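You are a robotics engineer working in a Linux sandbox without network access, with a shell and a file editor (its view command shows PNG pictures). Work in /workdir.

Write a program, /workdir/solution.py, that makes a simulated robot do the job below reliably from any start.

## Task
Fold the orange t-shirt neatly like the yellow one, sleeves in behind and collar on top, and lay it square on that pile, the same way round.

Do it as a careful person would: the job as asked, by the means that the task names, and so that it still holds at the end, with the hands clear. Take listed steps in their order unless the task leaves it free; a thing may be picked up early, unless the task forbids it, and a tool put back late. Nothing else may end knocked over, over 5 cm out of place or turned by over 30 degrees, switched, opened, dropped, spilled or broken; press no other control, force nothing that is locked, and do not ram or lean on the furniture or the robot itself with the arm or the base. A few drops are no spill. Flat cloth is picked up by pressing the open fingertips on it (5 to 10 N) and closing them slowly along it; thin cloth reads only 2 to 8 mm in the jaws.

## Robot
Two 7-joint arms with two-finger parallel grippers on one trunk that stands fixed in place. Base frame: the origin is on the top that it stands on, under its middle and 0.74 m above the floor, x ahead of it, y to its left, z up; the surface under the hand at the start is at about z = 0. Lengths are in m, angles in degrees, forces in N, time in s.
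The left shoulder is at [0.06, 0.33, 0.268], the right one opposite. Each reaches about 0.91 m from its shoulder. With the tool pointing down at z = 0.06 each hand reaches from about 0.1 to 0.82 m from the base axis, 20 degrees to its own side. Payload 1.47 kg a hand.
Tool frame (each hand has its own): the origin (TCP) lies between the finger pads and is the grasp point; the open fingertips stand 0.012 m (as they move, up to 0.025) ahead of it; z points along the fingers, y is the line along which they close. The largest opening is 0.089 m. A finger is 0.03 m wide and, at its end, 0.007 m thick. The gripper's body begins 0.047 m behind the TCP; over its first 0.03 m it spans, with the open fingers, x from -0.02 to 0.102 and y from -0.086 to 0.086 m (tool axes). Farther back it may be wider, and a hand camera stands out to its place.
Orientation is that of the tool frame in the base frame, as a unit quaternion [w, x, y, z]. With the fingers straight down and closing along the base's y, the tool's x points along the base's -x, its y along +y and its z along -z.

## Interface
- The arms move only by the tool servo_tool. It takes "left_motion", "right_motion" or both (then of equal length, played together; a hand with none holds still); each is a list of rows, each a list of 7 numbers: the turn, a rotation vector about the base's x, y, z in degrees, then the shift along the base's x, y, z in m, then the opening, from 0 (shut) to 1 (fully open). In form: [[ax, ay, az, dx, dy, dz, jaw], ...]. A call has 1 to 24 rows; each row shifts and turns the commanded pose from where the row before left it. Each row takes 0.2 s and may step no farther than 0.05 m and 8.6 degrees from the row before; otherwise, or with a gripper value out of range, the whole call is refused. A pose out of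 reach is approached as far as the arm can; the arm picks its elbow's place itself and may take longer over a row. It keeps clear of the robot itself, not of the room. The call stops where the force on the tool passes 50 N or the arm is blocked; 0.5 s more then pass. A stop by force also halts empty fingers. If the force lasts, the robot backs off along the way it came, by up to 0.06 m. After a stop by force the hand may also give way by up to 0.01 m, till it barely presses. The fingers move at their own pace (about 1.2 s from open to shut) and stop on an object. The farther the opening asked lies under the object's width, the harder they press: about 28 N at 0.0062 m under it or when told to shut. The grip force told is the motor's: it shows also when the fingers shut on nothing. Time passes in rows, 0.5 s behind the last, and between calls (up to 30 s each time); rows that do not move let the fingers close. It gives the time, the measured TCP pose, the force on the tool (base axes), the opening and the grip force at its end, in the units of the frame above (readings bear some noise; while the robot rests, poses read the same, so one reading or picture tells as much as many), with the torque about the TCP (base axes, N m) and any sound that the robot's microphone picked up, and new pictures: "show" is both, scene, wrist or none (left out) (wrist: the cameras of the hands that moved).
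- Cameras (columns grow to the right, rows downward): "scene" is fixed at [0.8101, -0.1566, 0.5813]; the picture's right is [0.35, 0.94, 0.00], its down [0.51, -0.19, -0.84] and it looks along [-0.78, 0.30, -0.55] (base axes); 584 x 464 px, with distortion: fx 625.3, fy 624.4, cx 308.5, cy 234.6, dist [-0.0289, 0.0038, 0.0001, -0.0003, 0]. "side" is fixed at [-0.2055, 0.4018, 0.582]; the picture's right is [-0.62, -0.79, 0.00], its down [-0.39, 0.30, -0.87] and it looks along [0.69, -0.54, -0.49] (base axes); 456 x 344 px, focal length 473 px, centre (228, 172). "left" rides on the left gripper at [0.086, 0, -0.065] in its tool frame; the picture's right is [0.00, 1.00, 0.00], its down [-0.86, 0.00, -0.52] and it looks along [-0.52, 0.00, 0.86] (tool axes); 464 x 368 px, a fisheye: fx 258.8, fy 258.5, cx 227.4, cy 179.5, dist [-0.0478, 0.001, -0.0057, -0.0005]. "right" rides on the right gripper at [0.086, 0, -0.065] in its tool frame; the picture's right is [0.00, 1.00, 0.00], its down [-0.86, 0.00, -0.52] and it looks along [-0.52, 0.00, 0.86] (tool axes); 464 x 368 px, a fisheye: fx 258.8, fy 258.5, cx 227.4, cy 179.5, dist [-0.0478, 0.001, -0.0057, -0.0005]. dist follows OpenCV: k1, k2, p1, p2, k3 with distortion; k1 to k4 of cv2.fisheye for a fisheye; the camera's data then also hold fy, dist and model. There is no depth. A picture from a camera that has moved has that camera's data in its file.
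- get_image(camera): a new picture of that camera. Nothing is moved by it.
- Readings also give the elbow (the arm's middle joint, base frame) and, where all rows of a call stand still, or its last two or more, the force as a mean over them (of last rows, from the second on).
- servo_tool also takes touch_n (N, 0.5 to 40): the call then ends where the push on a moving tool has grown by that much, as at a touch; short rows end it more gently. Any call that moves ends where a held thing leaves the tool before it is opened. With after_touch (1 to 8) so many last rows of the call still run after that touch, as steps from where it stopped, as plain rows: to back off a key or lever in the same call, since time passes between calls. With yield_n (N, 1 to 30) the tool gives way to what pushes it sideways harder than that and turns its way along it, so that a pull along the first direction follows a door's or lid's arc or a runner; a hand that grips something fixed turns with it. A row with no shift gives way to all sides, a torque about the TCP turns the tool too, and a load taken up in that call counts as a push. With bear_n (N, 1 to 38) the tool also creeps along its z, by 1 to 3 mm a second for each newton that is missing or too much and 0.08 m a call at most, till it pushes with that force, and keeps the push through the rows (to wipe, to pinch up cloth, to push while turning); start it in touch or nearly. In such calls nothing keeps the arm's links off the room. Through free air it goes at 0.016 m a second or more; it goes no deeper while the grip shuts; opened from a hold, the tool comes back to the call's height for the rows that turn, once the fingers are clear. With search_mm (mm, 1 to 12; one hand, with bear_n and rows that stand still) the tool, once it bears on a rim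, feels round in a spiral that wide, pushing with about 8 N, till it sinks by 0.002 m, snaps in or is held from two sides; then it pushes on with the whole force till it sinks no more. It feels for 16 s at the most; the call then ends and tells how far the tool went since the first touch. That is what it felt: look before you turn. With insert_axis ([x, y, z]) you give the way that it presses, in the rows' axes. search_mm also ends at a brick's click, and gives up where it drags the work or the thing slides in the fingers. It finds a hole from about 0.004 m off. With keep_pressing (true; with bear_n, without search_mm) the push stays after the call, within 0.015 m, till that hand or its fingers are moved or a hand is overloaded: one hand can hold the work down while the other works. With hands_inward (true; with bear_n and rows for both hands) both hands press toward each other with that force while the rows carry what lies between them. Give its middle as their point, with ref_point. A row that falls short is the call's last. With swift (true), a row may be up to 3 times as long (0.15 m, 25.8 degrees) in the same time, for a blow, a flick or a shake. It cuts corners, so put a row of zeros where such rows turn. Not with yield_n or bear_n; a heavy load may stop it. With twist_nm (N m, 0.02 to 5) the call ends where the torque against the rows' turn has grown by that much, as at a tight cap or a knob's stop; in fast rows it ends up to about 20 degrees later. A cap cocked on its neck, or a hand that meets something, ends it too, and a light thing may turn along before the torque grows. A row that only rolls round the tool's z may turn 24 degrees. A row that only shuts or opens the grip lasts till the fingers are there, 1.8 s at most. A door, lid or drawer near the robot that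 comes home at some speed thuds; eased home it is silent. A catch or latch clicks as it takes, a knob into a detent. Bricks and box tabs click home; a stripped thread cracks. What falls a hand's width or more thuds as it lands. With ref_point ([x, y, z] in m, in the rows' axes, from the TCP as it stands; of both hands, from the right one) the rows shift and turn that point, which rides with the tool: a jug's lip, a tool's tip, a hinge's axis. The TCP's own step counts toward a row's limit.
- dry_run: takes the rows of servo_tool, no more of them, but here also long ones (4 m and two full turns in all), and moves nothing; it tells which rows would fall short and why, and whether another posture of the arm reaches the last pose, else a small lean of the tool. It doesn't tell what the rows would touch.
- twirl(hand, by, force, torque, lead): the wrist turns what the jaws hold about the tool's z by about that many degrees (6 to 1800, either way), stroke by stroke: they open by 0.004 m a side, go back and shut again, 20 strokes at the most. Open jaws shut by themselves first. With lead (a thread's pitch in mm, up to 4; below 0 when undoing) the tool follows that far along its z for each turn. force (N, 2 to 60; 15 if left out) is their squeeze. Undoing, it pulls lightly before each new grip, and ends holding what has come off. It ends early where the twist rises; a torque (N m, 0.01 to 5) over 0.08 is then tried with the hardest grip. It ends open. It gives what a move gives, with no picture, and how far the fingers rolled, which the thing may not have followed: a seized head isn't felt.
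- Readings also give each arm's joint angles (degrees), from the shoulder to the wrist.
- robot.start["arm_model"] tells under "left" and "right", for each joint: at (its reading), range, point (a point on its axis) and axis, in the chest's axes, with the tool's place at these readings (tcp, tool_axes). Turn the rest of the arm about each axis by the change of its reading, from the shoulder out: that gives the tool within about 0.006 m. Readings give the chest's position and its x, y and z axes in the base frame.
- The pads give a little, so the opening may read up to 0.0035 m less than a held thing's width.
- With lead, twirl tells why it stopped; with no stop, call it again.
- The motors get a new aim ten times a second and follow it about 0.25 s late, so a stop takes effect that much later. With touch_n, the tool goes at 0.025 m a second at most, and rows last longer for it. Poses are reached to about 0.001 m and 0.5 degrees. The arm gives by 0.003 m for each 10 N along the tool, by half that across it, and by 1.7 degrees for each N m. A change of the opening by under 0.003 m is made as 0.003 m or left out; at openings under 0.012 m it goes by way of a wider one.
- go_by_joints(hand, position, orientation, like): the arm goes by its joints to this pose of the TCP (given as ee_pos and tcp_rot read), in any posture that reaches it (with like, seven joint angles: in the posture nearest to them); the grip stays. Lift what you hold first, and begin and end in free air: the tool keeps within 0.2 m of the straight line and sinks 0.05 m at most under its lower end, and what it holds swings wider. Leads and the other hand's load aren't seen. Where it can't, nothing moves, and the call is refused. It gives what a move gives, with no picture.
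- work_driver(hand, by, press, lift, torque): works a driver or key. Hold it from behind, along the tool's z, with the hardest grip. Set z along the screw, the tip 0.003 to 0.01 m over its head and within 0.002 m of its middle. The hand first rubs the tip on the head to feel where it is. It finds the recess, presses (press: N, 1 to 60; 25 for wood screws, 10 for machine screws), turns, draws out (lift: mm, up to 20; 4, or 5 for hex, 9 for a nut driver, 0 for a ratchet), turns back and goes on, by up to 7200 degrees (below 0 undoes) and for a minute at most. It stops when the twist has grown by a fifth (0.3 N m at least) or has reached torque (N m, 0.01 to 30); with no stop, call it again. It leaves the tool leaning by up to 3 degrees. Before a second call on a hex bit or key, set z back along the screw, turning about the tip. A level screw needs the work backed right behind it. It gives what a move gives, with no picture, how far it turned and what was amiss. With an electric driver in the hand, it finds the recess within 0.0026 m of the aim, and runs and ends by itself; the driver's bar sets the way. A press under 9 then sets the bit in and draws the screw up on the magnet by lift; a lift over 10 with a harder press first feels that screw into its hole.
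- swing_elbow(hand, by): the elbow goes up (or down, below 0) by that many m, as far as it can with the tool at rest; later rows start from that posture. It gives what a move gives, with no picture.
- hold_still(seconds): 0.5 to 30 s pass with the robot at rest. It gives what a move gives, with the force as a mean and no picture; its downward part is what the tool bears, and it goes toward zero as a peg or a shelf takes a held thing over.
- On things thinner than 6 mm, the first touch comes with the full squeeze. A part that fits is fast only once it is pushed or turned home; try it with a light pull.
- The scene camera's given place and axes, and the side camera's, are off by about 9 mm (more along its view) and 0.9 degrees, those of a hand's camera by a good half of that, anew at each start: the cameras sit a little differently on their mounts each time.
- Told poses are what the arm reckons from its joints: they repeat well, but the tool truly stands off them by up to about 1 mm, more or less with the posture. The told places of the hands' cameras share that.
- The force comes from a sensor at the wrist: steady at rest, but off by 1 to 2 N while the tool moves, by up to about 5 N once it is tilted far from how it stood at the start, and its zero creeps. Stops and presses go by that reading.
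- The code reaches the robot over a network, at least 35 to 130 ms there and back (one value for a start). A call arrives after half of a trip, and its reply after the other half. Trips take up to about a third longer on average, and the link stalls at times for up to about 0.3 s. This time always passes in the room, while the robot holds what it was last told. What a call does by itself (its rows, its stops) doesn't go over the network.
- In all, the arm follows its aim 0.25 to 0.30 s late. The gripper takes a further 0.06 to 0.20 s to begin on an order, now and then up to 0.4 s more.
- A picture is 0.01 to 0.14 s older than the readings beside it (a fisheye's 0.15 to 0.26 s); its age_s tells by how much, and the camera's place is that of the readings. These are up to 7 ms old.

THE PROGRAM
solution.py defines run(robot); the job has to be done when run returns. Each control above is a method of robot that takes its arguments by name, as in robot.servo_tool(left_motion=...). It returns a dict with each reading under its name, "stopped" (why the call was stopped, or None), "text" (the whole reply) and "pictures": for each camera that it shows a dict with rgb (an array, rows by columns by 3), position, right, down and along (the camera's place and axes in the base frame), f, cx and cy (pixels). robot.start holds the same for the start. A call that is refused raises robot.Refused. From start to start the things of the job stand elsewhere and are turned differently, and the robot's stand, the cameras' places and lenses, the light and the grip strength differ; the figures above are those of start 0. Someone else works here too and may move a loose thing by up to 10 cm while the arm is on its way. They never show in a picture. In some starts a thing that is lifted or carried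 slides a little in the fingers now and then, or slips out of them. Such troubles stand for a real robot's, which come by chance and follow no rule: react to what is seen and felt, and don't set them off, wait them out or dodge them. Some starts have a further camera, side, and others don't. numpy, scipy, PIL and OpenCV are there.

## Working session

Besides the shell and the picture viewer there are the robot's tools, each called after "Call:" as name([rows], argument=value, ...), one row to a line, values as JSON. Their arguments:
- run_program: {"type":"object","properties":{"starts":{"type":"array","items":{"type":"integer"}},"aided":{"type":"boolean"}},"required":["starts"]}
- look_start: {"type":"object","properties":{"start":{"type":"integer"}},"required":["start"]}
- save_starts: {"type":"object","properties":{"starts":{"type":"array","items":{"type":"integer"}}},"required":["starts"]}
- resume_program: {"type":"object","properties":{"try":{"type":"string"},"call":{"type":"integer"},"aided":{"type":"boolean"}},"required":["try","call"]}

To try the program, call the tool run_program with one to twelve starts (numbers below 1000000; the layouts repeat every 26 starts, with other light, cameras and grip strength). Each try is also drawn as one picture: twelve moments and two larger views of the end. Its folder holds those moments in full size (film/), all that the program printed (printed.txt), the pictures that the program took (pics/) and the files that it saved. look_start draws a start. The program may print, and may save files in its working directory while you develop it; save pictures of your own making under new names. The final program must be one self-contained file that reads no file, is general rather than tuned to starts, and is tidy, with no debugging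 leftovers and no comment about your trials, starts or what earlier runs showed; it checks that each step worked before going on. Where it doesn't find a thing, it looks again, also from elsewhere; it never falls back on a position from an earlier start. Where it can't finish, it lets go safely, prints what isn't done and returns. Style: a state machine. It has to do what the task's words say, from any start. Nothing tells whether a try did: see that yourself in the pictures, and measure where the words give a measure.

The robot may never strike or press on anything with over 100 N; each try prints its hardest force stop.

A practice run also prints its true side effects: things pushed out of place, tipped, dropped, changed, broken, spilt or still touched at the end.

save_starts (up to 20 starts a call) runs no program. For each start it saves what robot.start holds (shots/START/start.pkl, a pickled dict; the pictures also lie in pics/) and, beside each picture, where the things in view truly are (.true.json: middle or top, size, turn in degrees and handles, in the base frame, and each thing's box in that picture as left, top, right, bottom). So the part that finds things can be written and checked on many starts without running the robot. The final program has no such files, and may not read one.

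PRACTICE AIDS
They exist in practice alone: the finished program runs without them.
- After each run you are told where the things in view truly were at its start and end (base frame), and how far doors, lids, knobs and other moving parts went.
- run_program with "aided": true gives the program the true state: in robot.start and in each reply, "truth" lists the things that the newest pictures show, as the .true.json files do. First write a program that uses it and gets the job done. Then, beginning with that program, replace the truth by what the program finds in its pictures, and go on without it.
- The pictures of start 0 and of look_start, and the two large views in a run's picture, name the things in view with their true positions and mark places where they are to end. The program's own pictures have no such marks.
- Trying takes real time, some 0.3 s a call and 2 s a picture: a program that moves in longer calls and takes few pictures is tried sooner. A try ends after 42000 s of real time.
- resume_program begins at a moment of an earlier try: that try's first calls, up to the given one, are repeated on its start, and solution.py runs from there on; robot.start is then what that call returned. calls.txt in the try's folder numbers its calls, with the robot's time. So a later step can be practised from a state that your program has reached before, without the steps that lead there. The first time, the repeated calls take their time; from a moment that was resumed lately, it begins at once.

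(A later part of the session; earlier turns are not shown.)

```bash
cd /workdir; cat src/0_dev.py src/1_geometry.py src/2_model.py
```

```text
def log(*a):
    with open("log.txt", "a") as f, np.printoptions(precision=3, suppress=True, linewidth=250):
        print(*[round(float(x), 3) if isinstance(x, (float, np.floating)) else x for x in a], file=f)


def log_move(arms, hands, aim, options):
    r = arms.reading
    log("  mv t=%.0f" % r["time_s"], r["stopped"] or "", *options, *[
        "| %s %s f%s w%.1f e%s j%s%s" % (HANDS[h][0], np.r_[arms.poses[h, :3] * 1000, arms.poses[h, 3:]].round().astype(int).tolist(),
                               np.round(r[HANDS[h] + "_contact_force"]).astype(int).tolist(), arms.widths[h] * 1000,
                               (arms.elbows[h] * 100).round().astype(int).tolist(), np.round(r[HANDS[h] + "_joint angles"]).astype(int).tolist(),
                               " SHORT %.0f" % (1000 * norm(aim[h, :3] - arms.poses[h, :3])) if norm(aim[h, :3] - arms.poses[h, :3]) > 0.01 else "")
        for h in hands])


def rgb_above(view, grid, z):
    c, r = view.pixels(np.dstack([grid.xy, np.full(grid.xy.shape[:2], z)]))
    return cv2.remap(np.ascontiguousarray(view.picture["rgb"][..., ::-1]), c.astype(np.float32), r.astype(np.float32), cv2.INTER_CUBIC)


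def room_image(room):
    im = np.full((*room.tall.shape, 3), 225, np.uint8)
    im[room.floor < 0] = 170
    im[room.tall < 0] = (110, 60, 60)
    im[room.low < 0] = (200, 255, 255)
    im[room.pile] = (0, 220, 220)
    im[room.shirt] = (0, 120, 255)
    return im


def keep(name, im, n=[0]):
    n[0] += 1
    cv2.imwrite("k%02d_%s.png" % (n[0], name), im)
    log("  pic", n[0], name)


def shape_image(shape, fit=None, marks=(), box=None):
    g = shape.grid
    im = rgb_above(shape.view, g, shape.z)
    P = lambda p: (int(round((p[1] - g.low[1]) / g.cell)), int(round((p[0] - g.low[0]) / g.cell)))
    for p in shape.rim[::5]:
        im[P(p)[::-1]] = (255, 255, 255)
    if fit is not None:
        for p, m in zip(on_table(fit.frame, *PATTERN.points.T), shape.matches(fit.frame, 0.012)[0]):
            cv2.circle(im, P(p), 1, (0, 255, 0) if m > 0.5 else (255, 0, 0), -1)
    if box is not None:
        c = on_table(box.frame, np.array([1, 1, -1, -1]) * box.width / 2, np.array([0, 1, 1, 0]) * box.length)
        for p in c:
            cv2.drawMarker(im, P(p), (255, 0, 0), cv2.MARKER_CROSS, 7)
        cv2.circle(im, P(on_table(box.frame, 0, box.length + 0.02)), 2, (0, 0, 255), -1)
    for p in marks:
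        cv2.circle(im, P(p), 3, (255, 0, 255), 1)
    c = P(shape.middle); r = 150
    im = cv2.copyMakeBorder(im, r, r, r, r, 0)[c[1]:c[1] + 2 * r, c[0]:c[0] + 2 * r].copy()
    if fit is not None:
        cv2.putText(im, "%.2f c%.2f s%.0f,%.0f" % (fit.score, fit.cover, fit.sleeves[0] * 1e4, fit.sleeves[1] * 1e4), (3, im.shape[0] - 6), 0, 0.7, (255, 255, 255), 2)
    return im
"""Spread the crumpled orange t-shirt, fold it like the yellow one and lay it on that pile.

A pose of a hand is [x, y, z, yaw, tilt_x, tilt_y]: the fingers point down, turned by yaw (at 0 the
camera is toward -x), and then swing toward the tilt vector by its length. A frame on the table is
[x, y, direction]; places in it are given across (to the left) and along. Metres and degrees.
"""
import itertools

import cv2
import numpy as np
from scipy import ndimage, optimize
from scipy.spatial.transform import Rotation


class Setback(Exception):
    """A step did not work; the job goes on from a fresh look."""


# ------------------------------------------------------------------------------------ geometry

def norm(v):
    return np.linalg.norm(v, axis=-1)


def unit(v):
    return v / (norm(v)[..., None] + 1e-12)


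def heading(angle):
    return np.stack([np.cos(np.radians(angle)), np.sin(np.radians(angle))], -1)


def bearing(v):
    return np.degrees(np.arctan2(v[..., 1], v[..., 0]))


def wrap(angle, middle=0.0):
    return (angle - middle + 180) % 360 - 180 + middle


def between(a, b, count):
    return np.linspace(np.asarray(a, float), np.asarray(b, float), count)


def on_table(frame, across, along):
    frame = np.asarray(frame, float)
    return (frame[..., :2] + np.asarray(across)[..., None] * heading(frame[..., 2] + 90)
            + np.asarray(along)[..., None] * heading(frame[..., 2]))


def in_frame(frame, xy):
    frame = np.asarray(frame, float)
    offset = xy - frame[..., :2]
    return (offset * heading(frame[..., 2] + 90)).sum(-1), (offset * heading(frame[..., 2])).sum(-1)


class Grid:
    """A raster over a part of the table, x down its rows and y along its columns."""

    def __init__(self, low, high, cell):
        self.low, self.cell = np.asarray(low, float), cell
        self.xy = np.stack(np.meshgrid(*(np.arange(a, b, cell) for a, b in zip(low, high)), indexing="ij"), -1)

    def read(self, field, xy):
        index = np.moveaxis((np.asarray(xy) - self.low) / self.cell, -1, 0)
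        return ndimage.map_coordinates(field, index.reshape(2, -1), order=1, mode="nearest").reshape(index.shape[1:])

    def distance(self, mask):
        """Distance to the mask, below zero inside it."""
        outside, inside = (cv2.distanceTransform(m.astype(np.uint8), cv2.DIST_L2, cv2.DIST_MASK_PRECISE)
                           for m in (~mask, mask))
        return np.clip(np.where(mask, 0.5 - inside, outside - 0.5) * self.cell, -1, 1)

    def grown(self, mask, by):
        return self.distance(mask) < by

    def opened(self, mask, by):
        return self.grown(self.grown(mask, -by), by) & mask


# ----------------------------------------------------------------------------- model of the arms

HANDS = ("left", "right")
SHOULDERS = np.array([[0.06, 0.33, 0.268], [0.06, -0.33, 0.268]])
UPPER_ARM, FOREARM, HAND_LENGTH, WRIST_OFFSET = 0.298, 0.351, 0.247, 0.076
LEAST_REACH, EASY_REACH = 0.14, 0.615
WRIST_RANGE = ((-5.0, 343.0), (17.0, 365.0))  # of the yaw, counted from the hand's bearing at its shoulder
MOST_TWIST = 20.0
MOST_PITCH = 25.0
HAND_BALLS = np.array([  # x, y, z in the tool frame, and radius
    [0, 0, 0.002, 0.023], [0, 0.03, -0.05, 0.03], [0, -0.03, -0.05, 0.03],
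    [0, 0.02, -0.11, 0.04], [0, -0.02, -0.11, 0.04], [-0.042, 0, -0.11, 0.028],
    [0.088, 0, -0.068, 0.025], [0.055, 0, -0.11, 0.02], [0, 0, -0.17, 0.045], [0, 0, -0.24, 0.052]])
ARM_RADII = np.array([0.08, 0.075, 0.085, 0.09, 0.075])  # wrist, forearm twice, elbow, upper arm
RADII = np.r_[HAND_BALLS[:, 3], ARM_RADII]
POST_BALLS = np.array([[0, 0, 0.03, 0.06]] + [[-0.01, 0, z, 0.035] for z in np.arange(0.1, 0.75, 0.06)])
COLUMN_BALLS = np.array([[[*s[:2], z, r] for z, r in ((0.04, 0.055), (0.12, 0.055), (0.2, 0.06), (0.28, 0.085))]
                         for s in SHOULDERS])
FINGERS_DOWN = Rotation.from_rotvec([0, np.pi, 0])
BLOCKED = 100.0


def attitude(poses):
    poses = np.atleast_2d(poses)
    lean = Rotation.from_rotvec(np.c_[poses[:, 5], -poses[:, 4], np.zeros(len(poses))], degrees=True)
    return lean * Rotation.from_rotvec(np.outer(poses[:, 3], [0, 0, 1]), degrees=True) * FINGERS_DOWN


def wrist_yaw(hand, xy, yaw):
    """The same yaw, counted so that it lies in the range of the wrist."""
    return wrap(yaw, bearing(xy - SHOULDERS[hand, :2]) + np.mean(WRIST_RANGE[hand]))


def stance(hand, xy, z, yaw, tilt=0.0, level=0.0):
    """Poses at these places, leant and twisted no more than the arm needs to get there.

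    At level 1 the hand leans only about its closing line, so that both fingertips meet the table.
    """
    xy = np.atleast_2d(xy)
    out = xy - SHOULDERS[hand, :2]
    radius, radial, rise = norm(out), unit(out), z - SHOULDERS[hand, 2]
    low, high = WRIST_RANGE[hand]
    turn = yaw - bearing(out)
    yaw = yaw + np.clip(np.clip(turn, low + 12, high - 12) - turn, -MOST_TWIST, MOST_TWIST)

    lever, skew = np.hypot(HAND_LENGTH, WRIST_OFFSET), np.arctan2(WRIST_OFFSET, HAND_LENGTH)
    span = np.hypot(radius, rise)
    stretch = (span ** 2 + lever ** 2 - EASY_REACH ** 2) / (2 * span * lever)
    least = np.degrees(np.arctan2(rise, radius) + np.arcsin(np.clip(stretch, -1, 1)) - skew)
    most = np.degrees(np.arcsin(np.clip((radius - 0.17) / lever, -1, 1)) - skew)
    tilt = tilt + np.zeros_like(xy)
    given = (tilt * radial).sum(-1)
    more = np.maximum(np.minimum(given, most), least) - given

    ahead = heading(yaw)
    share = (ahead * radial).sum(-1)
    pitch = np.clip((tilt * ahead).sum(-1) + more * share / np.maximum(share ** 2, 0.2), -MOST_PITCH, MOST_PITCH)
    level = np.reshape(level, (-1, 1))
    tilt = (1 - level) * (tilt + more[:, None] * radial) + level * pitch[:, None] * ahead
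    return np.c_[xy, z + np.zeros(len(xy)), yaw, tilt]


def pair_stance(pairs, turns, level=0.0, tilt=0.0):
    """Poses of both hands for rows of [x, y, z, bearing from the right hand to the left, half their distance].

    The jaws close across the line between the hands; turns gives each hand's yaw from it in half turns.
    """
    pairs = np.atleast_2d(pairs)
    line = heading(pairs[:, 3])
    inward = np.interp(pairs[:, 4:], (0.075, 0.14), (11, 0)) * line
    return np.stack([stance(hand, pairs[:, :2] + side * pairs[:, 4:] * line, pairs[:, 2],
                            pairs[:, 3] + 180 * turns[hand], tilt - side * inward, level)
                     for hand, side in enumerate((1, -1))], 1)


def pair_at(left, right, z):
    return np.stack([*np.moveaxis((left + right) / 2, -1, 0), np.full(left.shape[:-1], z),
                     wrap(bearing(left - right), 90), norm(left - right) / 2], -1)


def arm_balls(hand, poses):
    """Middles of the balls that cover the hand and the arm, and the distance from shoulder to wrist."""
    axes = attitude(poses).as_matrix()
    shoulder, along = SHOULDERS[hand], axes[:, :, 2]
    flange = poses[:, :3] - HAND_LENGTH * along
    back = unit((shoulder - poses[:, :3]) * [1, 1, 0])
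    wrist = flange + WRIST_OFFSET * unit(back - along * (back * along).sum(-1, keepdims=True))
    span, way = norm(wrist - shoulder), unit(wrist - shoulder)
    foot = np.clip((span ** 2 + UPPER_ARM ** 2 - FOREARM ** 2) / (2 * span), -UPPER_ARM, UPPER_ARM)
    elbow = (shoulder + foot[:, None] * way
             + np.sqrt(UPPER_ARM ** 2 - foot ** 2)[:, None] * unit([0, 0, 1] - way * way[:, 2:]))
    arm = np.stack([wrist, (2 * wrist + elbow) / 3, (wrist + 2 * elbow) / 3, elbow, (elbow + shoulder) / 2], 1)
    grip = poses[:, None, :3] + HAND_BALLS[:, :3] @ axes.transpose(0, 2, 1)
    return np.concatenate([grip, arm], 1).astype(np.float32), span


def ball_gaps(middles, radii, others, other_radii):
    squares = ((middles ** 2).sum(-1)[..., :, None] + (others ** 2).sum(-1)[..., None, :]
               - 2 * middles @ np.swapaxes(others, -1, -2))
    return np.sqrt(np.maximum(squares, 0)) - radii[:, None] - other_radii


def ball_gap(middles, radii, balls):
    return ball_gaps(middles, radii, balls[:, :3], balls[:, 3]).min((-1, -2))


def tightness(gap, ample, weight=1.0):
    """0 with ample room, the weight where the room ends, BLOCKED and more beyond that."""
    return weight * np.clip(1 - gap / ample, 0, 3) ** 2 + BLOCKED * (gap < 0) * (1 - np.maximum(gap / ample, -2))


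def arm_strain(room, hand, poses):
    """How awkward these poses are for one arm, and its balls."""
    balls, span = arm_balls(hand, poses)
    low, high = WRIST_RANGE[hand]
    turn = poses[:, 3] - bearing(poses[:, :2] - SHOULDERS[hand, :2])
    fixed = np.r_[POST_BALLS, COLUMN_BALLS[1 - hand]]
    column, count = COLUMN_BALLS[hand], len(HAND_BALLS)
    strain = (tightness(UPPER_ARM + FOREARM - 0.008 - span, 0.03) + tightness(span - LEAST_REACH, 0.05, 3)
              + tightness(np.minimum(turn - low, high - turn), 45, 3)
              + tightness(ball_gap(balls, RADII, fixed) - 0.005, 0.06, 2)
              + tightness(ball_gap(balls[:, :count], RADII[:count], column) - 0.005, 0.04)
              + tightness(room.tall_gap(balls, RADII) - 0.005, 0.05)
              + tightness(room.low_gap(balls, RADII), 0.01)
              + (norm(poses[:, 4:]) / np.interp(poses[:, 2], (0.04, 0.3), (30, 60))) ** 2)
    return strain, balls


def strain(room, poses):
    """How awkward these poses (rows by hands by 6) are for both arms together."""
    (left, left_balls), (right, right_balls) = (arm_strain(room, hand, poses[:, hand]) for hand in (0, 1))
    gaps, above_wrist = ball_gaps(left_balls, RADII, right_balls, RADII), len(HAND_BALLS) + 1
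    elbow_room = np.minimum(gaps[:, above_wrist:].min((1, 2)), gaps[:, :, above_wrist:].min((1, 2)))
    return left + right + tightness(gaps.min((1, 2)), 0.04) + tightness(elbow_room - 0.015, 0.13, 10)


def eased(room, leg, count, hands=(0, 1), level=0.0, fixed=0):
    """Twist and lean the hands along a leg so that the arms have more room; give it and its worst strain.

    The leg passes through count evenly spaced knots, of which the first fixed ones stay as they are.
    """
    blend = np.maximum(1 - abs(np.linspace(0, count - 1, len(leg))[:, None] - np.arange(count)), 0)[:, fixed:]
    level = np.broadcast_to(level, len(leg))[:, None, None]
    free = np.isin((0, 1), hands)[:, None]

    def varied(changes):
        legs = np.repeat(leg[None], len(changes), 0)
        legs[..., 3:] += np.einsum("nk,skhc->snhc", blend, changes * free)
        ahead = heading(legs[..., 3])
        pitch = np.clip((legs[..., 4:] * ahead).sum(-1, keepdims=True), -MOST_PITCH, MOST_PITCH)
        legs[..., 4:] += level * free * (pitch * ahead - legs[..., 4:])
        return legs

    def costs(changes):
        legs = varied(changes)[:, np.unique(np.linspace(0, len(leg) - 1, 3 * count - 2).round().astype(int))]
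        worst = strain(room, legs.reshape(-1, 2, 6)).reshape(len(legs), -1)
        return worst.max(1) + worst.mean(1) + ((changes * free / [30, 60, 60]) ** 2).sum((2, 3)).mean(1)

    random = np.random.default_rng(0)
    best = np.zeros((count - fixed, 2, 3))
    if costs(best[None])[0] > 2:
        middle, spread = best, np.full_like(best, 18.0)
        for _ in range(14):
            tries = np.r_[[best], np.clip(middle + spread * random.standard_normal((160, *best.shape)), -45, 45)]
            elite = tries[np.argsort(costs(tries))[:16]]
            best, middle, spread = elite[0], elite.mean(0), 0.6 * elite.std(0) + 0.4 * spread
    result = varied(best[None])[0]
    return result, strain(room, result).max()


def eased_path(room, legs, levels, hands=(0, 1), start=None):
    """Ease legs one after another, each beginning as the one before ends; give them and the worst strain."""
    path, worst = [], 0.0
    for leg, level in zip(legs, levels):
        if start is not None:
            leg = leg.copy()
            leg[..., 3:] += np.linspace(1, 0, len(leg))[:, None, None] * (start - leg[0])[:, 3:]
        leg, most = eased(room, leg, *((2, hands, level, 0) if start is None else (3, hands, level, 1)))
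        path.append(leg)
        worst, start = max(worst, most), leg[-1]
        if worst >= BLOCKED:
            break
    return path, worst
```

```bash
cd /workdir; cat src/3_arms.py src/4_sight.py
```

```text
# ------------------------------------------------------------------------------- moving the arms

TIP = 0.025  # from the tool's origin to the ends of the fingers
FULL_OPENING = 0.089
EMPTY = 0.0009  # jaws that read less hold nothing


class Arms:
    """Both arms. A leg is an array of poses, rows by hands by 6; a path is a list of legs."""

    def __init__(self, robot):
        self.robot = robot
        self.read(robot.start)
        self.jaws = np.minimum(self.widths / FULL_OPENING, 1.0)

    def read(self, reply):
        poses = []
        for hand, name in enumerate(HANDS):
            place = np.array(reply[name + "_ee_pos"], float)
            turned = Rotation.from_quat(np.roll(reply[name + "_tcp_rot"], -1))
            along = turned.apply([0, 0, 1])
            tilt = unit(along[:2]) * np.degrees(np.arctan2(norm(along[:2]), -along[2]))
            yaw = bearing((attitude([0, 0, 0, 0, *tilt]).inv() * turned).apply([1, 0, 0])[0] * [1, -1, 1])
            wrist = (1 - 2 * hand) * reply[name + "_joint angles"][-1]
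            yaw = wrap(yaw, bearing(place[:2] - SHOULDERS[hand, :2]) + 180 + wrist)
            poses.append([*place, yaw, *tilt])
        self.poses = np.array(poses)
        self.widths = np.array([reply[name + "_grip_width"] for name in HANDS])
        self.elbows = np.array([reply[name + "_elbow"] for name in HANDS])
        self.reading = reply  #DEV

    def steps(self, path, stride, turn):
        """The path cut into even steps, beginning where the hands are."""
        cut = [self.poses]
        for leg in path:
            leg = np.concatenate([[cut[-1]], leg])
            change = np.diff(leg, axis=0)
            effort = np.maximum(norm(change[..., :3]) / stride, (abs(change[..., 3]) + norm(change[..., 4:])) / turn)
            done = np.r_[0, np.cumsum(effort.max(1) + 1e-9)]
            marks = np.linspace(0, done[-1], int(done[-1]) + 2)[1:]
            cut.extend(np.stack([np.interp(marks, done, c) for c in leg.reshape(-1, 12).T], 1).reshape(-1, 2, 6))
        return np.array(cut)

    @staticmethod
    def motions(hands, poses, jaws):
        motions = {}
        for hand in hands:
            turned = attitude(poses[:, hand])
            motions[HANDS[hand] + "_motion"] = np.c_[(turned[1:] * turned[:-1].inv()).as_rotvec(degrees=True),
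                                                     np.diff(poses[:, hand, :3], axis=0), jaws[:, hand]].tolist()
        return motions

    def send(self, hands, poses, jaws, **options):
        """Play the rows; tell why they stopped, or None."""
        for first in range(0, len(jaws), 24):
            rows = slice(first, first + 24)
            reply = self.robot.servo_tool(**self.motions(hands, poses[first:first + 25], jaws[rows]), **options)
            self.jaws[list(hands)] = jaws[rows][-1, list(hands)]
            self.read(reply)
            log_move(self, hands, poses[first:first + 25][-1], options)  #DEV
            if reply["stopped"]:
                return reply["stopped"]
        return None

    def move(self, path, jaw=None, hands=None, stride=0.045, **options):
        poses = self.steps(path, stride, 24 if options.get("swift") else 8)
        if hands is None:
            hands = [hand for hand in (0, 1) if np.ptp(poses[:, hand] * [1, 1, 1, .002, .002, .002], 0).max() > 0.002]
        if not len(hands):
            return None
        jaws = np.tile(self.jaws if jaw is None else np.broadcast_to(jaw, 2), (len(poses) - 1, 1))
        return self.send(hands, poses, jaws, **options)

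    def follow(self, path, **options):
        """Move, and make sure that the hands got to the end."""
        stopped = self.move(path, **options)
        if stopped or not self.at(path[-1][-1]):
            raise Setback(stopped or "a hand fell short")

    def at(self, poses):
        return norm(self.poses[:, :3] - poses[:, :3]).max() < 0.02

    def grip(self, hands, openings, **options):
        return self.send(hands, np.repeat(self.poses[None], len(openings) + 1, 0),
                         np.repeat(np.array(openings, float)[:, None], 2, 1), **options)

    def rise(self, z):
        high = self.poses.copy()
        high[:, 2] = np.maximum(high[:, 2], z)
        self.move([high[None]])

    def in_reach(self, path):
        """Ask the robot whether it could follow the path."""
        for stride in (0.12, 0.2, 0.35, 1.0):
            poses = self.steps(path, stride, stride * 250)
            if len(poses) <= 25:
                break
        poses = poses[:25]
        hands = [hand for hand in (0, 1) if np.ptp(poses[:, hand], 0).max() > 0] or [0]
        try:
            reply = self.robot.dry_run(**self.motions(hands, poses, np.full((len(poses) - 1, 2), 0.4)))
        except self.robot.Refused:
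            log("dry refused", __import__("sys").exc_info()[1])  #DEV
            return True
        log("dry", reply["text"]) if "fall short" in reply["text"] else None  #DEV
        return "fall short" not in reply["text"]

    @staticmethod
    def swing(start, end, height):
        """A path that lifts the hands, swings them round their shoulders and lowers them."""
        moving = [hand for hand in (0, 1) if abs(start[hand] - end[hand]).max() > 1e-6]
        legs = [np.repeat(poses[None], count, 0) for poses, count in ((start, 5), (start, 15), (end, 5))]
        for hand in moving:
            a, b = start[hand], end[hand]
            outs = np.array([a[:2], b[:2]]) - SHOULDERS[hand, :2]
            round_way = SHOULDERS[hand, :2] + between(*norm(outs), 15)[:, None] * heading(between(*bearing(outs), 15))
            rest = between(a[2:], b[2:], 15)
            over = stance(hand, round_way, np.maximum(rest[:, 0], height), rest[:, 1], rest[:, 2:])
            for leg, poses in zip(legs, (between(a, over[0], 5), over, between(over[-1], b, 5))):
                leg[:, hand] = poses
        return [leg for leg in legs if np.ptp(leg, 0).max() > 1e-3]

    def routes(self, room, end):
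        """Ways for the empty hands to these poses, the least awkward first."""
        start = self.poses
        ways = [[start, end], [start, np.array([end[0], start[1]]), end], [start, np.array([start[0], end[1]]), end]]
        for hand in (0, 1):
            one, two = start.copy(), end.copy()
            one[hand] = two[hand] = parking(room, hand)[0]
            ways += [[start, one, two, end], [start, one, end]]
        found = {}
        for way, height in itertools.product(ways, (0.16, 0.36)):
            path = [leg for a, b in zip(way, way[1:]) for leg in self.swing(a, b, height)] or [end[None]]
            cost = strain(room, np.concatenate(path))
            freed = np.argmax(cost < BLOCKED)
            if freed <= 8 and cost[:freed + 1].max() < cost[0] + 5 and cost[freed:].max() < BLOCKED:
                found[round(cost[freed:].max() + cost[freed:].mean() + 0.15 * len(path), 3)] = path
        return [found[cost] for cost in sorted(found)]

    def part(self, room):
        """Draw each hand a little way toward its own side, by whichever way is free."""
        for hand in np.argsort(self.poses[:, 1] * (1, -1)):
            homeward = bearing(parking(room, hand)[0, :2] - self.poses[hand, :2])
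            ends = np.repeat(self.poses[None], 10, 0)
            ends[:, hand, :2] += 0.1 * heading(homeward + np.repeat((0, 40, -40, 80, -80), 2))
            ends[:, hand, 2] = np.maximum(ends[:, hand, 2], np.tile((0.12, 0.22), 5))
            cost = strain(room, ends)
            for index in np.argsort(cost)[:4]:
                if cost[index] < max(BLOCKED, strain(room, self.poses[None])[0]) and self.in_reach([ends[[index]]]):
                    if not self.move([ends[[index]]]):
                        break

    def travel(self, room, end, jaw=None):
        """Bring the empty hands to these poses."""
        if strain(room, end[None])[0] >= BLOCKED:
            raise Setback("no room for the hands there")
        for _ in range(4):
            path = next(filter(self.in_reach, self.routes(room, end)[:4]), None)
            if path is not None:
                self.move([part for leg in path for part in (leg, leg[-1:])], jaw, (0, 1), stride=0.1, swift=True)
                if self.at(end):
                    return self.lift_elbows()
            log("part")  #DEV
            self.part(room)
        raise Setback("no free way for the hands")

    def lift_elbows(self):
        for hand in (0, 1):
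            if self.elbows[hand, 2] < min(arm_balls(hand, self.poses[[hand]])[0][0, -2, 2] - 0.1, 0.45):
                self.read(self.robot.swing_elbow(hand=HANDS[hand], by=0.2))
                log("elbow up", hand, self.elbows[hand], self.reading["stopped"])  #DEV


def parking(room, hand):
    """Poses that keep a hand out of the way, the easiest first."""
    side = 1 - 2 * hand
    angles = side * np.array([35.0, 55.0, 15.0, 75.0])
    poses = stance(hand, SHOULDERS[hand, :2] + 0.3 * heading(angles), 0.4, angles + 180)
    cost = arm_strain(room, hand, poses)[0] + 0.01 * np.arange(len(poses))
    return poses[np.argsort(cost)]


# ---------------------------------------------------------------------------------------- seeing

EYE_HEIGHT = 0.58
EYE_PITCH = 17.0  # at this lean the part of the picture that the fingers leave free looks straight down
EYE_PLACE = np.array([0.086, 0.0, -0.065])
FINGER_OUTLINE = np.array([[0.2, 0.11], [0.56, 0.11], [0.9, 0.6], [0.9, 0.9], [0.0, 0.9], [0.0, 0.55], [0.22, 0.55]])


def eye_pose(hand, xy, turn=180.0, height=EYE_HEIGHT):
    """The pose that holds the hand's camera over a point, or as near to it as the arm allows."""
    out = xy - SHOULDERS[hand, :2]
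    yaw = bearing(out) + turn
    pose = np.array([0, 0, 0, yaw, *(-EYE_PITCH * heading(yaw))])
    eye = SHOULDERS[hand, :2] + unit(out) * np.clip(norm(out), 0.36, 0.64)
    place = np.r_[eye, height] - attitude(pose).apply(EYE_PLACE)[0]
    return stance(hand, place[:2], place[2], yaw, pose[4:])[0]


class View:
    """A picture from a hand's camera, with its colours taken relative to the table's."""

    def __init__(self, picture, trim=(0.0, 0.0)):
        self.picture = picture
        self.eye = np.array(picture["position"], float)
        self.axes = self.trimmed_axes(trim)

        rgb = np.log(cv2.GaussianBlur(picture["rgb"].astype(np.float32), (0, 0), 0.7) + 8)
        rows, columns = np.indices(rgb.shape[:2])
        radius = np.hypot(columns - picture["cx"], rows - picture["cy"]) / picture["f"]
        clear = (radius < 0.95).astype(np.uint8)
        for side in (1, -1):
            corners = FINGER_OUTLINE * [side, 1] * picture["f"] + [picture["cx"], picture["cy"]]
            cv2.fillPoly(clear, [corners.astype(np.int32)], 0)
        colour = rgb[..., :2] - rgb[..., 1:]
        warmth = colour.sum(-1)
        low, high = np.percentile(warmth[(clear > 0) & (radius < 0.7)], (8, 30))
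        table = np.median(colour[(clear > 0) & (warmth >= low) & (warmth <= high)], 0)
        self.layers = np.dstack([colour - table, clear]).astype(np.float32)

    def trimmed_axes(self, trim):
        told = np.array([self.picture[name] for name in ("right", "down", "along")], float)
        return Rotation.from_rotvec([*trim, 0], degrees=True).as_matrix() @ told

    def pixels(self, points):
        x, y, z = np.moveaxis((points - self.eye) @ self.axes.T, -1, 0)
        off_axis = np.hypot(x, y) + 1e-9
        angle = np.minimum(np.arctan2(off_axis, z), 1.5)
        scale = angle * np.polyval([*self.picture["dist"][3::-1], 1], angle ** 2) / off_axis
        return (self.picture["cx"] + self.picture["f"] * x * scale, self.picture["cy"] + self.picture["fy"] * y * scale)

    def from_above(self, grid, z):
        """What the picture shows of the cells of a level plane."""
        columns, rows = self.pixels(np.dstack([grid.xy, np.full(grid.xy.shape[:2], z)]))
        return Colours(cv2.remap(self.layers, columns.astype(np.float32), rows.astype(np.float32), cv2.INTER_LINEAR))


class Colours:
    """Masks from the logarithms of red over green and of green over blue, which are 0 on the table."""

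    def __init__(self, layers):
        self.layers = layers
        red, green, clear = np.moveaxis(layers, -1, 0)
        self.warmth = warmth = red + green
        self.seen = clear > 0.99
        self.table = self.seen & (abs(warmth) < 0.2) & (abs(red) < 0.17) & (abs(green) < 0.12)
        self.orange = self.seen & (warmth > 0.85) & (red > 0.4 * warmth) & (red < 0.68 * warmth)
        self.yellow = self.seen & (warmth > 0.62) & (red > 0.17 * warmth) & (red < 0.35 * warmth)
        self.green = self.seen & (green > 0.25) & (red < 0.3 * green - 0.02)
        self.warm = self.seen & (warmth > 0.58) & (red > 0.36 * warmth)

    def completed(self, other):
        return Colours(np.where(self.seen[..., None], self.layers, other.layers))


def camera_trim(views, grid, known):
    """The small turn of a camera at which its pictures, taken as it turned on the spot, agree best."""
    shared = known & grid.grown(np.all([view.from_above(grid, 0.015).seen for view in views], 0), -0.03)

    def mismatch(trim):
        maps = []
        for view in views:
            view.axes = view.trimmed_axes(trim)
            maps.append(cv2.GaussianBlur(np.clip(view.from_above(grid, 0.015).warmth, 0.35, 0.8), (0, 0), 1.5)[shared])
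        return np.var(maps, 0).sum()

    found = optimize.minimize(mismatch, np.zeros(2), method="Nelder-Mead",
                              options={"initial_simplex": [[0, 0], [0.6, 0], [0, 0.6]], "xatol": 0.02, "fatol": 1.0})
    return found.x if norm(found.x) < 3 else np.zeros(2)


def largest(mask, weights=None):
    labels, count = ndimage.label(mask)
    if not count:
        return mask
    sizes = ndimage.sum(mask if weights is None else weights, labels, range(1, count + 1))
    return (labels == 1 + np.argmax(sizes)) & (sizes.max() > 0)


def shirt_mask(grid, colours, allowed):
    """The cells of the orange shirt, its print included."""
    core = grid.opened(colours.orange & allowed, 0.004)
    cloth = grid.opened(colours.warm & allowed, 0.006) | core | (colours.green & allowed)
    cloth = grid.grown(grid.grown(cloth, 0.003), -0.002)
    cloth = ndimage.binary_fill_holes(largest(cloth, core))
    rim = grid.grown(cloth, 0.006) & (colours.warm | colours.green)
    return grid.opened(ndimage.binary_fill_holes(grid.grown(cloth, -0.003) | rim), 0.003)


def yellow_mask(grid, colours, allowed):
    return grid.grown(ndimage.binary_fill_holes(largest(grid.opened(colours.yellow & allowed, 0.004))), 0.002)


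class Room:
    """A map of the table: where it is free, where tall things stand, where the shirt and the pile lie."""

    TALL = 0.3  # what is not table, shirt or pile is taken to be this tall
    grid = Grid((-0.1, -0.9), (0.95, 0.9), 0.005)

    def __init__(self, views=()):
        grid = self.grid
        self.pile_top = 0.05
        self.tall = self.low = self.floor = np.zeros(grid.xy.shape[:2], np.float32)
        self.shirt = self.pile = self.allowed = np.zeros(grid.xy.shape[:2], bool)
        if not views:
            return
        level = [view.from_above(grid, 0.0) for view in views]
        raised = [view.from_above(grid, 0.02) for view in views]
        free = grid.opened(np.any([c.table for c in level], 0), 0.008)
        free = largest(free)
        top = np.zeros(free.shape, np.uint8)
        if free.any():
            cv2.fillConvexPoly(top, cv2.convexHull(np.argwhere(free)[:, ::-1].astype(np.int32)), 1)
        inner = grid.grown(top > 0, -0.01) & ~grid.grown(free, -0.01)

        def agreed(masks):
            return inner & (np.sum(masks, 0) >= np.maximum(0.45 * np.sum([c.seen for c in raised], 0), 1))

        robot = np.min([norm(grid.xy - place) for place in (*SHOULDERS[:, :2], (0, 0))], 0) - 0.065
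        self.shirt = ndimage.binary_fill_holes(largest(grid.opened(
            agreed([c.orange | c.green for c in raised]), 0.008), agreed([c.orange for c in raised])))
        self.pile = ndimage.binary_fill_holes(largest(grid.opened(agreed([c.yellow for c in raised]), 0.008)))
        near_pile = grid.grown(self.pile, 0.045) & ~free & ~self.shirt
        near_shirt = grid.grown(self.shirt, 0.025) & ~near_pile
        other = grid.opened(~(free | near_pile | near_shirt | self.shirt), 0.007) | (robot < 0)
        tall = other & (robot > 0.07) & (grid.xy[..., 0] > 0.1)
        self.tall = grid.distance(grid.opened(tall, 0.007))
        self.low = grid.distance(self.pile | grid.opened(near_pile, 0.007))
        self.floor = np.minimum(grid.distance(other), self.low)
        self.allowed = grid.grown(top > 0, 0.01) & ~grid.grown(other, -0.01)

    def gap(self, field, height, balls, radii):
        aside = np.maximum(self.grid.read(field, balls[..., :2]), 0)
        return (np.hypot(aside, np.maximum(balls[..., 2] - height, 0)) - radii).min(-1)

    def tall_gap(self, balls, radii):
        return self.gap(self.tall, self.TALL, balls, radii)

    def low_gap(self, balls, radii):
        over_table = (balls[..., 2] - radii)[..., 1:].min(-1) - 0.008  # the first ball is the fingertips
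        return np.minimum(self.gap(self.low, self.pile_top, balls, radii), over_table)

    def height(self, places):
        """How high the ground may be under the fingers at these places."""
        return self.pile_top * (self.grid.read(self.low, places).min() < 0.03)

    def middle(self, mask):
        return self.grid.xy[mask].mean(0)
```

```bash
cd /workdir; cat src/5_shirt.py src/6_plan.py src/7_eyes.py
```

```text
# ------------------------------------------------------------------------ the shape of the shirt

# The flat shirt, across and along from the middle of its hem. Only the half to the left is listed.
BODY_HALF, BODY_LENGTH = 0.152, 0.42
EDGES = {"hem": [(0, 0), (BODY_HALF, 0)],
         "side": [(BODY_HALF, 0), (BODY_HALF, 0.22)],
         "shoulder": [(0.14, 0.372), (0.061, 0.403)],
         "neck": [(0.061, 0.403), (0.05, BODY_LENGTH), (0.03, 0.409), (0, 0.405)]}
BODY = [(BODY_HALF, 0), (BODY_HALF, 0.366), (0.061, 0.403), (0.05, BODY_LENGTH), (0.03, 0.409)]
SLEEVE = [(BODY_HALF, 0.2), (0.255, 0.2), (0.255, 0.33), (BODY_HALF, 0.38)]  # wherever it may droop to


def outline():
    """Points along the edges that a flat shirt shows, with their outward normals and names."""
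    points, normals, names = [], [], []
    for (name, corners), side in itertools.product(EDGES.items(), (1, -1)):
        for a, b in zip(np.array(corners), np.array(corners[1:])):
            count = int(round(norm(b - a) / 0.011))
            points += [(a + (b - a) * (k + 0.5) / count) * [side, 1] for k in range(count)]
            normals += [unit(b - a)[::-1] * [side, -1]] * count
            names += [name + "+-"[side < 0]] * count
    return np.array(points), np.array(normals), np.array(names)


class Pattern:
    grid = Grid((-0.4, -0.2), (0.4, 0.6), 0.004)
    points, normals, names = outline()

    def __init__(self):
        self.body = self.grid.distance(self.filled([BODY + [(-a, b) for a, b in BODY[::-1]]]))
        self.sleeves = self.grid.distance(self.filled([SLEEVE, [(-a, b) for a, b in SLEEVE]]))
        self.whole = np.minimum(self.body, self.sleeves)
        self.area = (self.body < 0).sum() * self.grid.cell ** 2

    def filled(self, polygons):
        image = np.zeros(self.grid.xy.shape[:2], np.uint8)
        for corners in polygons:
            cells = np.round((np.array(corners) - self.grid.low) / self.grid.cell)
            cv2.fillPoly(image, [cells[:, ::-1].astype(np.int32)], 1)
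        return image > 0


PATTERN = Pattern()


class Outline:
    """The shirt as seen from above."""

    def __init__(self, grid, mask, green):
        self.grid, self.mask = grid, mask
        self.cells = grid.xy[mask]
        self.middle = self.cells.mean(0)
        self.area = len(self.cells) * grid.cell ** 2
        self.print_cells = grid.xy[mask & grid.opened(green, 0.003)]
        self.shows_print = len(self.print_cells) * grid.cell ** 2 > 4e-4
        self.depth = grid.distance(mask)
        self.slope = unit(np.stack(np.gradient(cv2.GaussianBlur(self.depth, (0, 0), 0.004 / grid.cell)), -1))
        self.rim = self.cells[self.depth[mask] > -grid.cell]

    def matches(self, frames, slack):
        """For each frame and each point of the pattern's edges, how well the outline follows it."""
        frames = np.atleast_2d(frames)[:, None]
        xy = on_table(frames, *PATTERN.points.T)
        normals = on_table(frames * [0, 0, 1], *PATTERN.normals.T)
        facing = sum(self.grid.read(self.slope[..., k], xy) * normals[..., k] for k in (0, 1))
        return np.exp(-(self.grid.read(self.depth, xy) / slack) ** 2) * np.clip(facing, 0, 1) ** 4

    def outside(self, frames):
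        """For each frame, the share of the cloth that lies off the pattern."""
        cells = self.cells[::len(self.cells) // 211 + 1]
        places = np.stack(in_frame(np.atleast_2d(frames)[:, None], cells), -1)
        return np.clip(PATTERN.grid.read(PATTERN.whole, places) / 0.015, 0, 1).mean(-1)

    def score(self, frames, slack):
        return self.matches(frames, slack).mean(-1) - 1.5 * self.outside(frames)

    def refit(self, frame, score):
        scale = np.array([0.01, 0.01, 3.0])
        found = optimize.minimize(lambda step: -score(frame + step * scale), np.zeros(3), method="Nelder-Mead",
                                  options={"initial_simplex": np.r_[np.zeros((1, 3)), np.eye(3)], "xatol": 0.03})
        return frame + found.x * scale, -found.fun

    def fit(self):
        """The frame in which the pattern best covers the outline."""
        shifts = np.mgrid[-0.06:0.061:0.015, -0.06:0.061:0.015].reshape(2, -1).T
        rough = []
        for direction in range(0, 360, 6):
            frames = np.c_[self.middle + shifts - 0.215 * heading(direction), np.full(len(shifts), direction)]
            scores = self.score(frames, 0.018)
            rough.append((scores.max(), *frames[np.argmax(scores)]))
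        rough = np.array(rough)
        peaks = rough[(rough[:, 0] >= np.roll(rough[:, 0], 1)) & (rough[:, 0] >= np.roll(rough[:, 0], -1))]
        fits = [self.refit(peak[1:], lambda frame: self.score(frame, 0.012)[0])
                for peak in peaks[np.argsort(-peaks[:, 0])[:4]]]
        fits.sort(key=lambda fit: -fit[1])
        return Fit(self, *fits[0], fits[0][1] - (fits[1][1] if len(fits) > 1 else 0))

    def tip(self, direction, cells=None):
        """The farthest point of the outline in a direction."""
        cells = self.rim if cells is None else cells
        far = cells @ unit(np.asarray(direction))
        return cells[far > far.max() - 0.003].mean(0)

    def inside(self, xy, depth, within=0.03):
        """The nearest place to xy that lies so deep in the cloth."""
        for wanted in (depth, 0.6 * depth, 0):
            cells = self.cells[self.depth[self.mask] <= -wanted]
            if len(cells) and (norm(cells - xy).min() < within + wanted or not wanted):
                return cells[np.argmin(norm(cells - xy))]

    def notches(self):
        """The cells that lie in the hollows of the outline."""
        hull = np.zeros(self.mask.shape, np.uint8)
        cv2.fillConvexPoly(hull, cv2.convexHull(np.argwhere(self.mask)[:, ::-1].astype(np.int32)), 1)
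        return self.grid.xy[(hull > 0) & (self.depth > 0.002)]

    def corners(self):
        """The tips that stand out from the outline."""
        hull = cv2.approxPolyDP(cv2.convexHull(self.rim.astype(np.float32)), 0.012, True)
        return hull[:, 0].astype(float)


class Fit:
    """The pattern laid over an outline, and how well its parts agree."""

    def __init__(self, shape, frame, score, lead):
        self.frame, self.score, self.lead = frame, score, lead
        matches = shape.matches(frame, 0.012)[0]
        self.parts = {name: matches[PATTERN.names == name].mean() for name in set(PATTERN.names)}
        places = np.stack(in_frame(frame, shape.cells), -1)
        body = PATTERN.grid.read(PATTERN.body, places)
        self.cover = (body < 0).sum() * shape.grid.cell ** 2 / PATTERN.area
        self.outside = shape.outside(frame)[0]
        sleeve = (body > 0.006) & (PATTERN.grid.read(PATTERN.sleeves, places) < 0)
        self.sleeves = [(sleeve & (side * places[:, 0] > 0)).sum() * shape.grid.cell ** 2 for side in (1, -1)]

    def shows_hem(self):
        return self.score > 0.45 and all(self.parts["hem" + side] > 0.65 and self.parts["side" + side] > 0.3
                                         for side in "+-")


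class Box:
    """The rectangle that a folded shape fills. Its frame lies in the middle of the near end."""

    def __init__(self, shape, direction, spread=15):
        rim = shape.rim - shape.middle
        normals = np.stack([shape.grid.read(shape.slope[..., k], shape.rim) for k in (0, 1)], -1)

        def sides(angle):
            ways = heading(angle + np.array([0, 90, 180, 270]))
            reach, facing = rim @ ways.T, normals @ ways.T > 0.8
            edges = np.array([np.median(r[f]) if f.any() else r.max() for r, f in zip(reach.T, facing.T)])
            return edges + shape.grid.cell / 2, reach - edges

        angle = min(direction + np.arange(-spread, spread + 0.1, 0.5), key=lambda a: abs(sides(a)[1].max(1)).mean())
        (far, left, near, right), beyond = sides(angle)
        self.frame = np.r_[on_table([*shape.middle, angle], (left - right) / 2, -near), angle]
        self.width, self.length = left + right, far + near
        self.middle = on_table(self.frame, 0, self.length / 2)
        self.proud = beyond.max(0)  # how far anything stands out at the far end, left, near end and right
        self.fill = shape.area / (self.width * self.length)

    def bounds(self):
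        """Frame, width and length of the rectangle that takes in all that stands out."""
        far, left, near, right = self.proud
        return (np.r_[on_table(self.frame, (left - right) / 2, -near), self.frame[2]],
                self.width + left + right, self.length + far + near)


# -------------------------------------------------------------------------------------- planning

PINCH_Z, LAY_Z = 0.03, 0.04
CORNER_HALF = 0.076  # half the distance of the hands on the corners of the folded shirt
TURNS = list(itertools.product((1, 0, -1), (0, 1, 2)))
CLOSE_TURNS = list(itertools.product((1, -1), (0, 2)))  # hands side by side need their cameras outward
# The edges to hang the shirt by: the left one of the two grips on the pattern, the way along the
# pattern in which the hands then lay it out, and how far it hangs down.
HANGS = {"shoulders": ((0.125, 0.355), 1, 0.36), "hem": ((0.137, 0.016), -1, 0.41)}
HANG_COST = 3.0
BODY_RIM = np.array([(side * a, b) for side in (1, -1) for a, b in
                     [(0.05, 0.41), (0.13, 0.375), *itertools.product((0.05, BODY_HALF), np.arange(0, 0.36, 0.06))]])
SLEEVE_RIM = np.array([(0.2, 0.24), (0.21, 0.29), (0.19, 0.35), (-0.2, 0.24), (-0.21, 0.29), (-0.19, 0.35)])


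def pair_cost(room, pairs, turns, level=0.0):
    """The strain of each pair pose; hopeless ones are not worked out."""
    poses = pair_stance(pairs, turns, level)
    hopeful = abs(np.atleast_2d(pairs)[:, 3] - 90) < 140
    for hand, (low, high) in enumerate(WRIST_RANGE):
        out = poses[:, hand, :2] - SHOULDERS[hand, :2]
        turn = poses[:, hand, 3] - bearing(out)
        hopeful &= (turn > low) & (turn < high) & (norm(out) < 0.9)
    cost = np.full(len(poses), 9 * BLOCKED)
    for rows in np.array_split(np.flatnonzero(hopeful), len(poses) // 2000 + 1):
        if len(rows):
            cost[rows] = strain(room, poses[rows])
    return cost


def pair_on(frames, across, along, z):
    """The pair poses with the left hand at this place in the frames and the right hand opposite."""
    return pair_at(on_table(frames, across, along), on_table(frames, -across, along), z)


def laying(end, way, drop):
    """The pair poses at which the hands begin to lay down what hangs from them."""
    return end + np.c_[-drop * np.atleast_2d(way), np.tile([drop, 0, 0], (len(np.atleast_2d(end)), 1))]


class Pile:
    """The pile of folded shirts. Its frame runs from the middle of the folded edge to the collar."""

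    def __init__(self, frame, width, length, top):
        self.frame, self.width, self.length, self.top = np.asarray(frame, float), width, length, top
        self.middle = on_table(self.frame, 0, length / 2)

    def landing(self, left_side, half=CORNER_HALF):
        """Pair poses at the beginning and the end of laying the folded shirt on the pile."""
        end = pair_on(self.frame, left_side * half, 0.016, self.top + 0.045)
        return laying(end, -heading(self.frame[2]), self.length - 0.015)[0], end


class Planner:
    """Where to lay the shirt so that it can be folded there, and by which grips to get it there.

    A hold is an edge, the side of the pattern that the left hand is on as the shirt lies face down, and
    the turns of the hands. A face is 1 for face down and -1 for face up.
    """

    def __init__(self, room, pile):
        self.room, self.pile = room, pile
        middles = np.mgrid[0.2:0.7:0.025, -0.45:0.46:0.025, 0:360:15].reshape(3, -1).T
        frames = np.c_[middles[:, :2] - 0.21 * heading(middles[:, 2]), middles[:, 2]]
        cramped = self.cramped(frames)
        keep = np.argsort(cramped + 8 * norm(middles[:, :2] - (0.35, 0)))[:3000]
        keep = keep[cramped[keep] < BLOCKED]
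        self.frames = frames[keep]

        self.pick, self.lay = {}, {}
        for hold in itertools.product(HANGS, (1, -1), TURNS):
            start, end = self.laying_pairs(self.frames, *hold[:2])
            self.pick[hold] = pair_cost(room, end, hold[2], 1.0)
            self.lay[hold] = cramped[keep] + np.max([pair_cost(room, pairs, hold[2])
                                                     for pairs in (start, (start + 2 * end) / 3, end)], 0)
        landings = {(side, turns): eased(room, pair_stance(between(*pile.landing(side), 7), turns), 2)[1]
                    for side in (1, -1) for turns in CLOSE_TURNS if abs(pile.landing(side)[1][3] - 90) < 140}
        self.landings = {key: cost - min(landings.values()) for key, cost in landings.items()}
        self.fold = self.fold_cost(self.frames)

        # For each place, what remains to be done if the shirt is next taken by this edge as it shows this face
        self.onward = {key: np.full(len(self.frames), 9 * BLOCKED) for key in itertools.product(HANGS, (1, -1))}
        for _ in range(4):
            held = {hold: self.choices(hold).min(initial=9 * BLOCKED) for hold in self.pick}
            self.onward = {(edge, face): np.min([self.pick[edge, side, turns] + held[edge, side * face, turns]
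                                                 for side in (1, -1) for turns in TURNS], 0)
                           for edge, face in self.onward}

    @staticmethod
    def laying_pairs(frames, edge, side):
        """The pair poses at the beginning and the end of laying the shirt into these frames."""
        (across, along), way, drop = HANGS[edge]
        end = pair_on(np.atleast_2d(frames), side * across, along, LAY_Z)
        return laying(end, way * heading(np.atleast_2d(frames)[:, 2]), drop), end

    def choices(self, hold):
        """The cost of all that follows for each place where a held shirt may be laid, face down and face up."""
        edge, side, turns = hold
        rest = [self.onward["shoulders", face] for face in (1, -1)]
        if edge == "shoulders":
            rest = [np.minimum(rest[0], np.minimum(self.onward["hem", 1], self.fold)),
                    np.minimum(rest[1], self.onward["hem", -1])]
        return HANG_COST + np.array([self.lay[edge, side, turns], self.lay[edge, -side, turns]]) + rest

    def blind_choices(self, turns):
        """The same for a hold on unknown places, which is taken to leave the hem trailing, either side up."""
        rests = np.array([self.onward["hem", face] for face in (1, -1)])
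        rest = np.minimum(rests, rests.min() + 20).mean(0) + rests.min(0) - rests.min()
        return HANG_COST + np.array([self.lay["shoulders", side, turns] + rest for side in (1, -1)])

    def best_places(self, costs, count=2):
        """The cheapest places that lie well apart."""
        costs = costs.copy()
        for _ in range(count if len(costs) else 0):
            best = np.argmin(costs)
            yield best
            costs[(norm(self.frames[:, :2] - self.frames[best, :2]) < 0.06)
                  & (abs(wrap(self.frames[:, 2] - self.frames[best, 2])) < 20)] = np.inf

    def cramped(self, frames):
        body, sleeves = (self.room.grid.read(self.room.floor, on_table(frames[:, None], *rim.T))
                         for rim in (BODY_RIM, SLEEVE_RIM))
        return tightness(body.min(1) + 0.012, 0.05, 4) + tightness(sleeves.min(1) + 0.05, 0.075, 4)

    def fold_cost(self, frames):
        frames = np.atleast_2d(frames)
        half = self.pile.width / 2
        single = np.max([self.one_hand_cost(frames, side * across, side * (2 * half - across), along)
                         for side in (1, -1) for across, along in ((0.14, 0.02), (0.195, 0.29))], 0)
        halving, moving = [], []
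        for side, turns in itertools.product((1, -1), CLOSE_TURNS):
            def cost(along, z, level):
                return pair_cost(self.room, pair_on(frames, side * CORNER_HALF, along, z), turns, level)
            halving.append(np.maximum(cost(0.015, PINCH_Z, 1), cost(0.38, 0.05, 0)))
            moving.append(cost(0.2, PINCH_Z, 1) + self.landings.get((-side, turns), 5 * BLOCKED))
        return single + np.min(halving, 0) + np.min(moving, 0)

    def one_hand_cost(self, frames, pick, put, along):
        costs = []
        for hand, flip in itertools.product((0, 1), (0, 180)):
            start, end = on_table(frames, pick, along), on_table(frames, put, along)
            yaw = wrist_yaw(hand, (start + end) / 2, frames[:, 2] + flip)
            costs.append(np.maximum(arm_strain(self.room, hand, stance(hand, start, PINCH_Z, yaw, level=1))[0],
                                    arm_strain(self.room, hand, stance(hand, end, LAY_Z, yaw))[0]))
        return np.min(costs, 0)


# ------------------------------------------------------------------------------ going to look

STATIONS = ((0.36, 0.16), (0.42, 0.45))  # of the left camera; the right one stands opposite
FAR_STATIONS = ((0.62, 0.2), (0.2, 0.7))


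class Eyes:
    """The hands' cameras, and the map of the room that they give."""

    def __init__(self, arms):
        self.arms = arms
        self.room = Room()
        self.views = []
        self.trims = np.zeros((2, 2))

    def view(self, hand):
        reply = self.arms.robot.get_image(camera=HANDS[hand])
        return View(reply["pictures"][HANDS[hand]], self.trims[hand])

    def survey(self):
        """Map the room, from farther out too if the shirt or the pile does not show."""
        self.views = []
        for stations in (STATIONS, FAR_STATIONS):
            for x, y in stations:
                poses = np.array([eye_pose(hand, np.array([x, side * y])) for hand, side in enumerate((1, -1))])
                self.arms.travel(self.room, poses, jaw=1.0)
                self.views += [self.view(hand) for hand in (0, 1)]
            self.room = Room(self.views)
            if self.room.shirt.any() and self.room.pile.any():
                break
        keep("room", room_image(self.room))  #DEV

    def look(self, hand, xy, turn=180.0):
        options = np.array([[eye_pose(hand, xy, turn), aside][::1 - 2 * hand] for aside in parking(self.room, 1 - hand)])
        self.arms.travel(self.room, options[np.argmin(strain(self.room, options).round())], jaw=1.0)
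        return self.view(hand)

    def looks(self, xy):
        """Views of a place from above, the best first."""
        hands = np.argsort(abs(norm(xy - SHOULDERS[:, :2]) - 0.48))
        for turn, hand in itertools.product((180.0, 110.0, 250.0), hands):
            try:
                yield self.look(int(hand), xy, turn)
            except Setback:
                continue

    def calibrate(self, xy):
        """Trim each camera by turning it over an easy spot from which it sees this place."""
        grid = Grid(xy - 0.45, xy + 0.45, 0.004)
        known = self.room.grid.read(self.room.allowed.astype(float), grid.xy) > 0.99
        turns = (90.0, 180.0, 270.0)
        for hand in (0, 1):
            def awkwardness(spot):
                poses = np.array([eye_pose(hand, spot, turn) for turn in turns])
                return arm_strain(self.room, hand, poses)[0].max() + 20 * norm(spot - xy)

            spot = min(SHOULDERS[hand, :2] + 0.46 * heading(np.arange(-60, 61, 6)), key=awkwardness)
            self.trims[hand] = camera_trim([self.look(hand, spot, turn) for turn in turns], grid, known)
        log("trims", self.trims.ravel())  #DEV

    def outline(self, xy, z, mask_of, least_area):
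        """The outline of a thing round xy at this height, from as many views as it takes to see it whole."""
        grid = Grid(xy - 0.42, xy + 0.42, 0.002)
        allowed = self.room.grid.read(self.room.allowed.astype(float), grid.xy) > 0.5
        colours = None
        for view in self.looks(xy):
            first = view if colours is None else first  #DEV
            seen = view.from_above(grid, z)
            colours = colours.completed(seen) if colours else seen
            mask = mask_of(grid, colours, allowed)
            if mask.sum() * grid.cell ** 2 > least_area and colours.seen[grid.grown(mask, 0.008)].all():
                shape = Outline(grid, mask, colours.green)
                shape.view, shape.z = first, z  #DEV
                return shape
        raise Setback("a shirt does not show whole")

    def shirt(self, xy, z=0.005):
        shape = self.outline(xy, z, shirt_mask, 0.008)
        return shape if norm(shape.middle - xy) < 0.07 else self.outline(shape.middle, z, shirt_mask, 0.008)

    def pile(self):
        """The pile. Its collar is at the end where the neck makes a notch in the yellow shirt's outline."""
        xy = self.room.middle(self.room.pile)
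        grid = Grid(xy - 0.25, xy + 0.25, 0.002)

        def disagreement(z):
            maps = [view.from_above(grid, z) for view in self.views]
            yellow, seen = np.sum([c.yellow for c in maps], 0), np.sum([c.seen for c in maps], 0)
            return (yellow * (seen - yellow)).sum()

        z = min(np.arange(0.005, 0.1, 0.005), key=disagreement)
        shape = self.outline(xy, z, yellow_mask, 0.02)
        longest = np.linalg.svd(shape.cells - shape.middle, full_matrices=False)[2][0]
        box = Box(shape, bearing(longest), 25)
        along = in_frame(box.frame, shape.notches())[1]
        ends = [(along < 0.03).sum(), (along > box.length - 0.03).sum()]
        if ends[0] > ends[1]:
            box = Box(shape, box.frame[2] + 180, 2)
        keep("pile", shape_image(shape, box=box))  #DEV
        log("pile", box.middle, wrap(box.frame[2]), box.width, box.length, "z", z, "ends", np.array(ends), "fill", box.fill, box.proud)  #DEV
        return Pile(*box.bounds(), z + 0.011)
```

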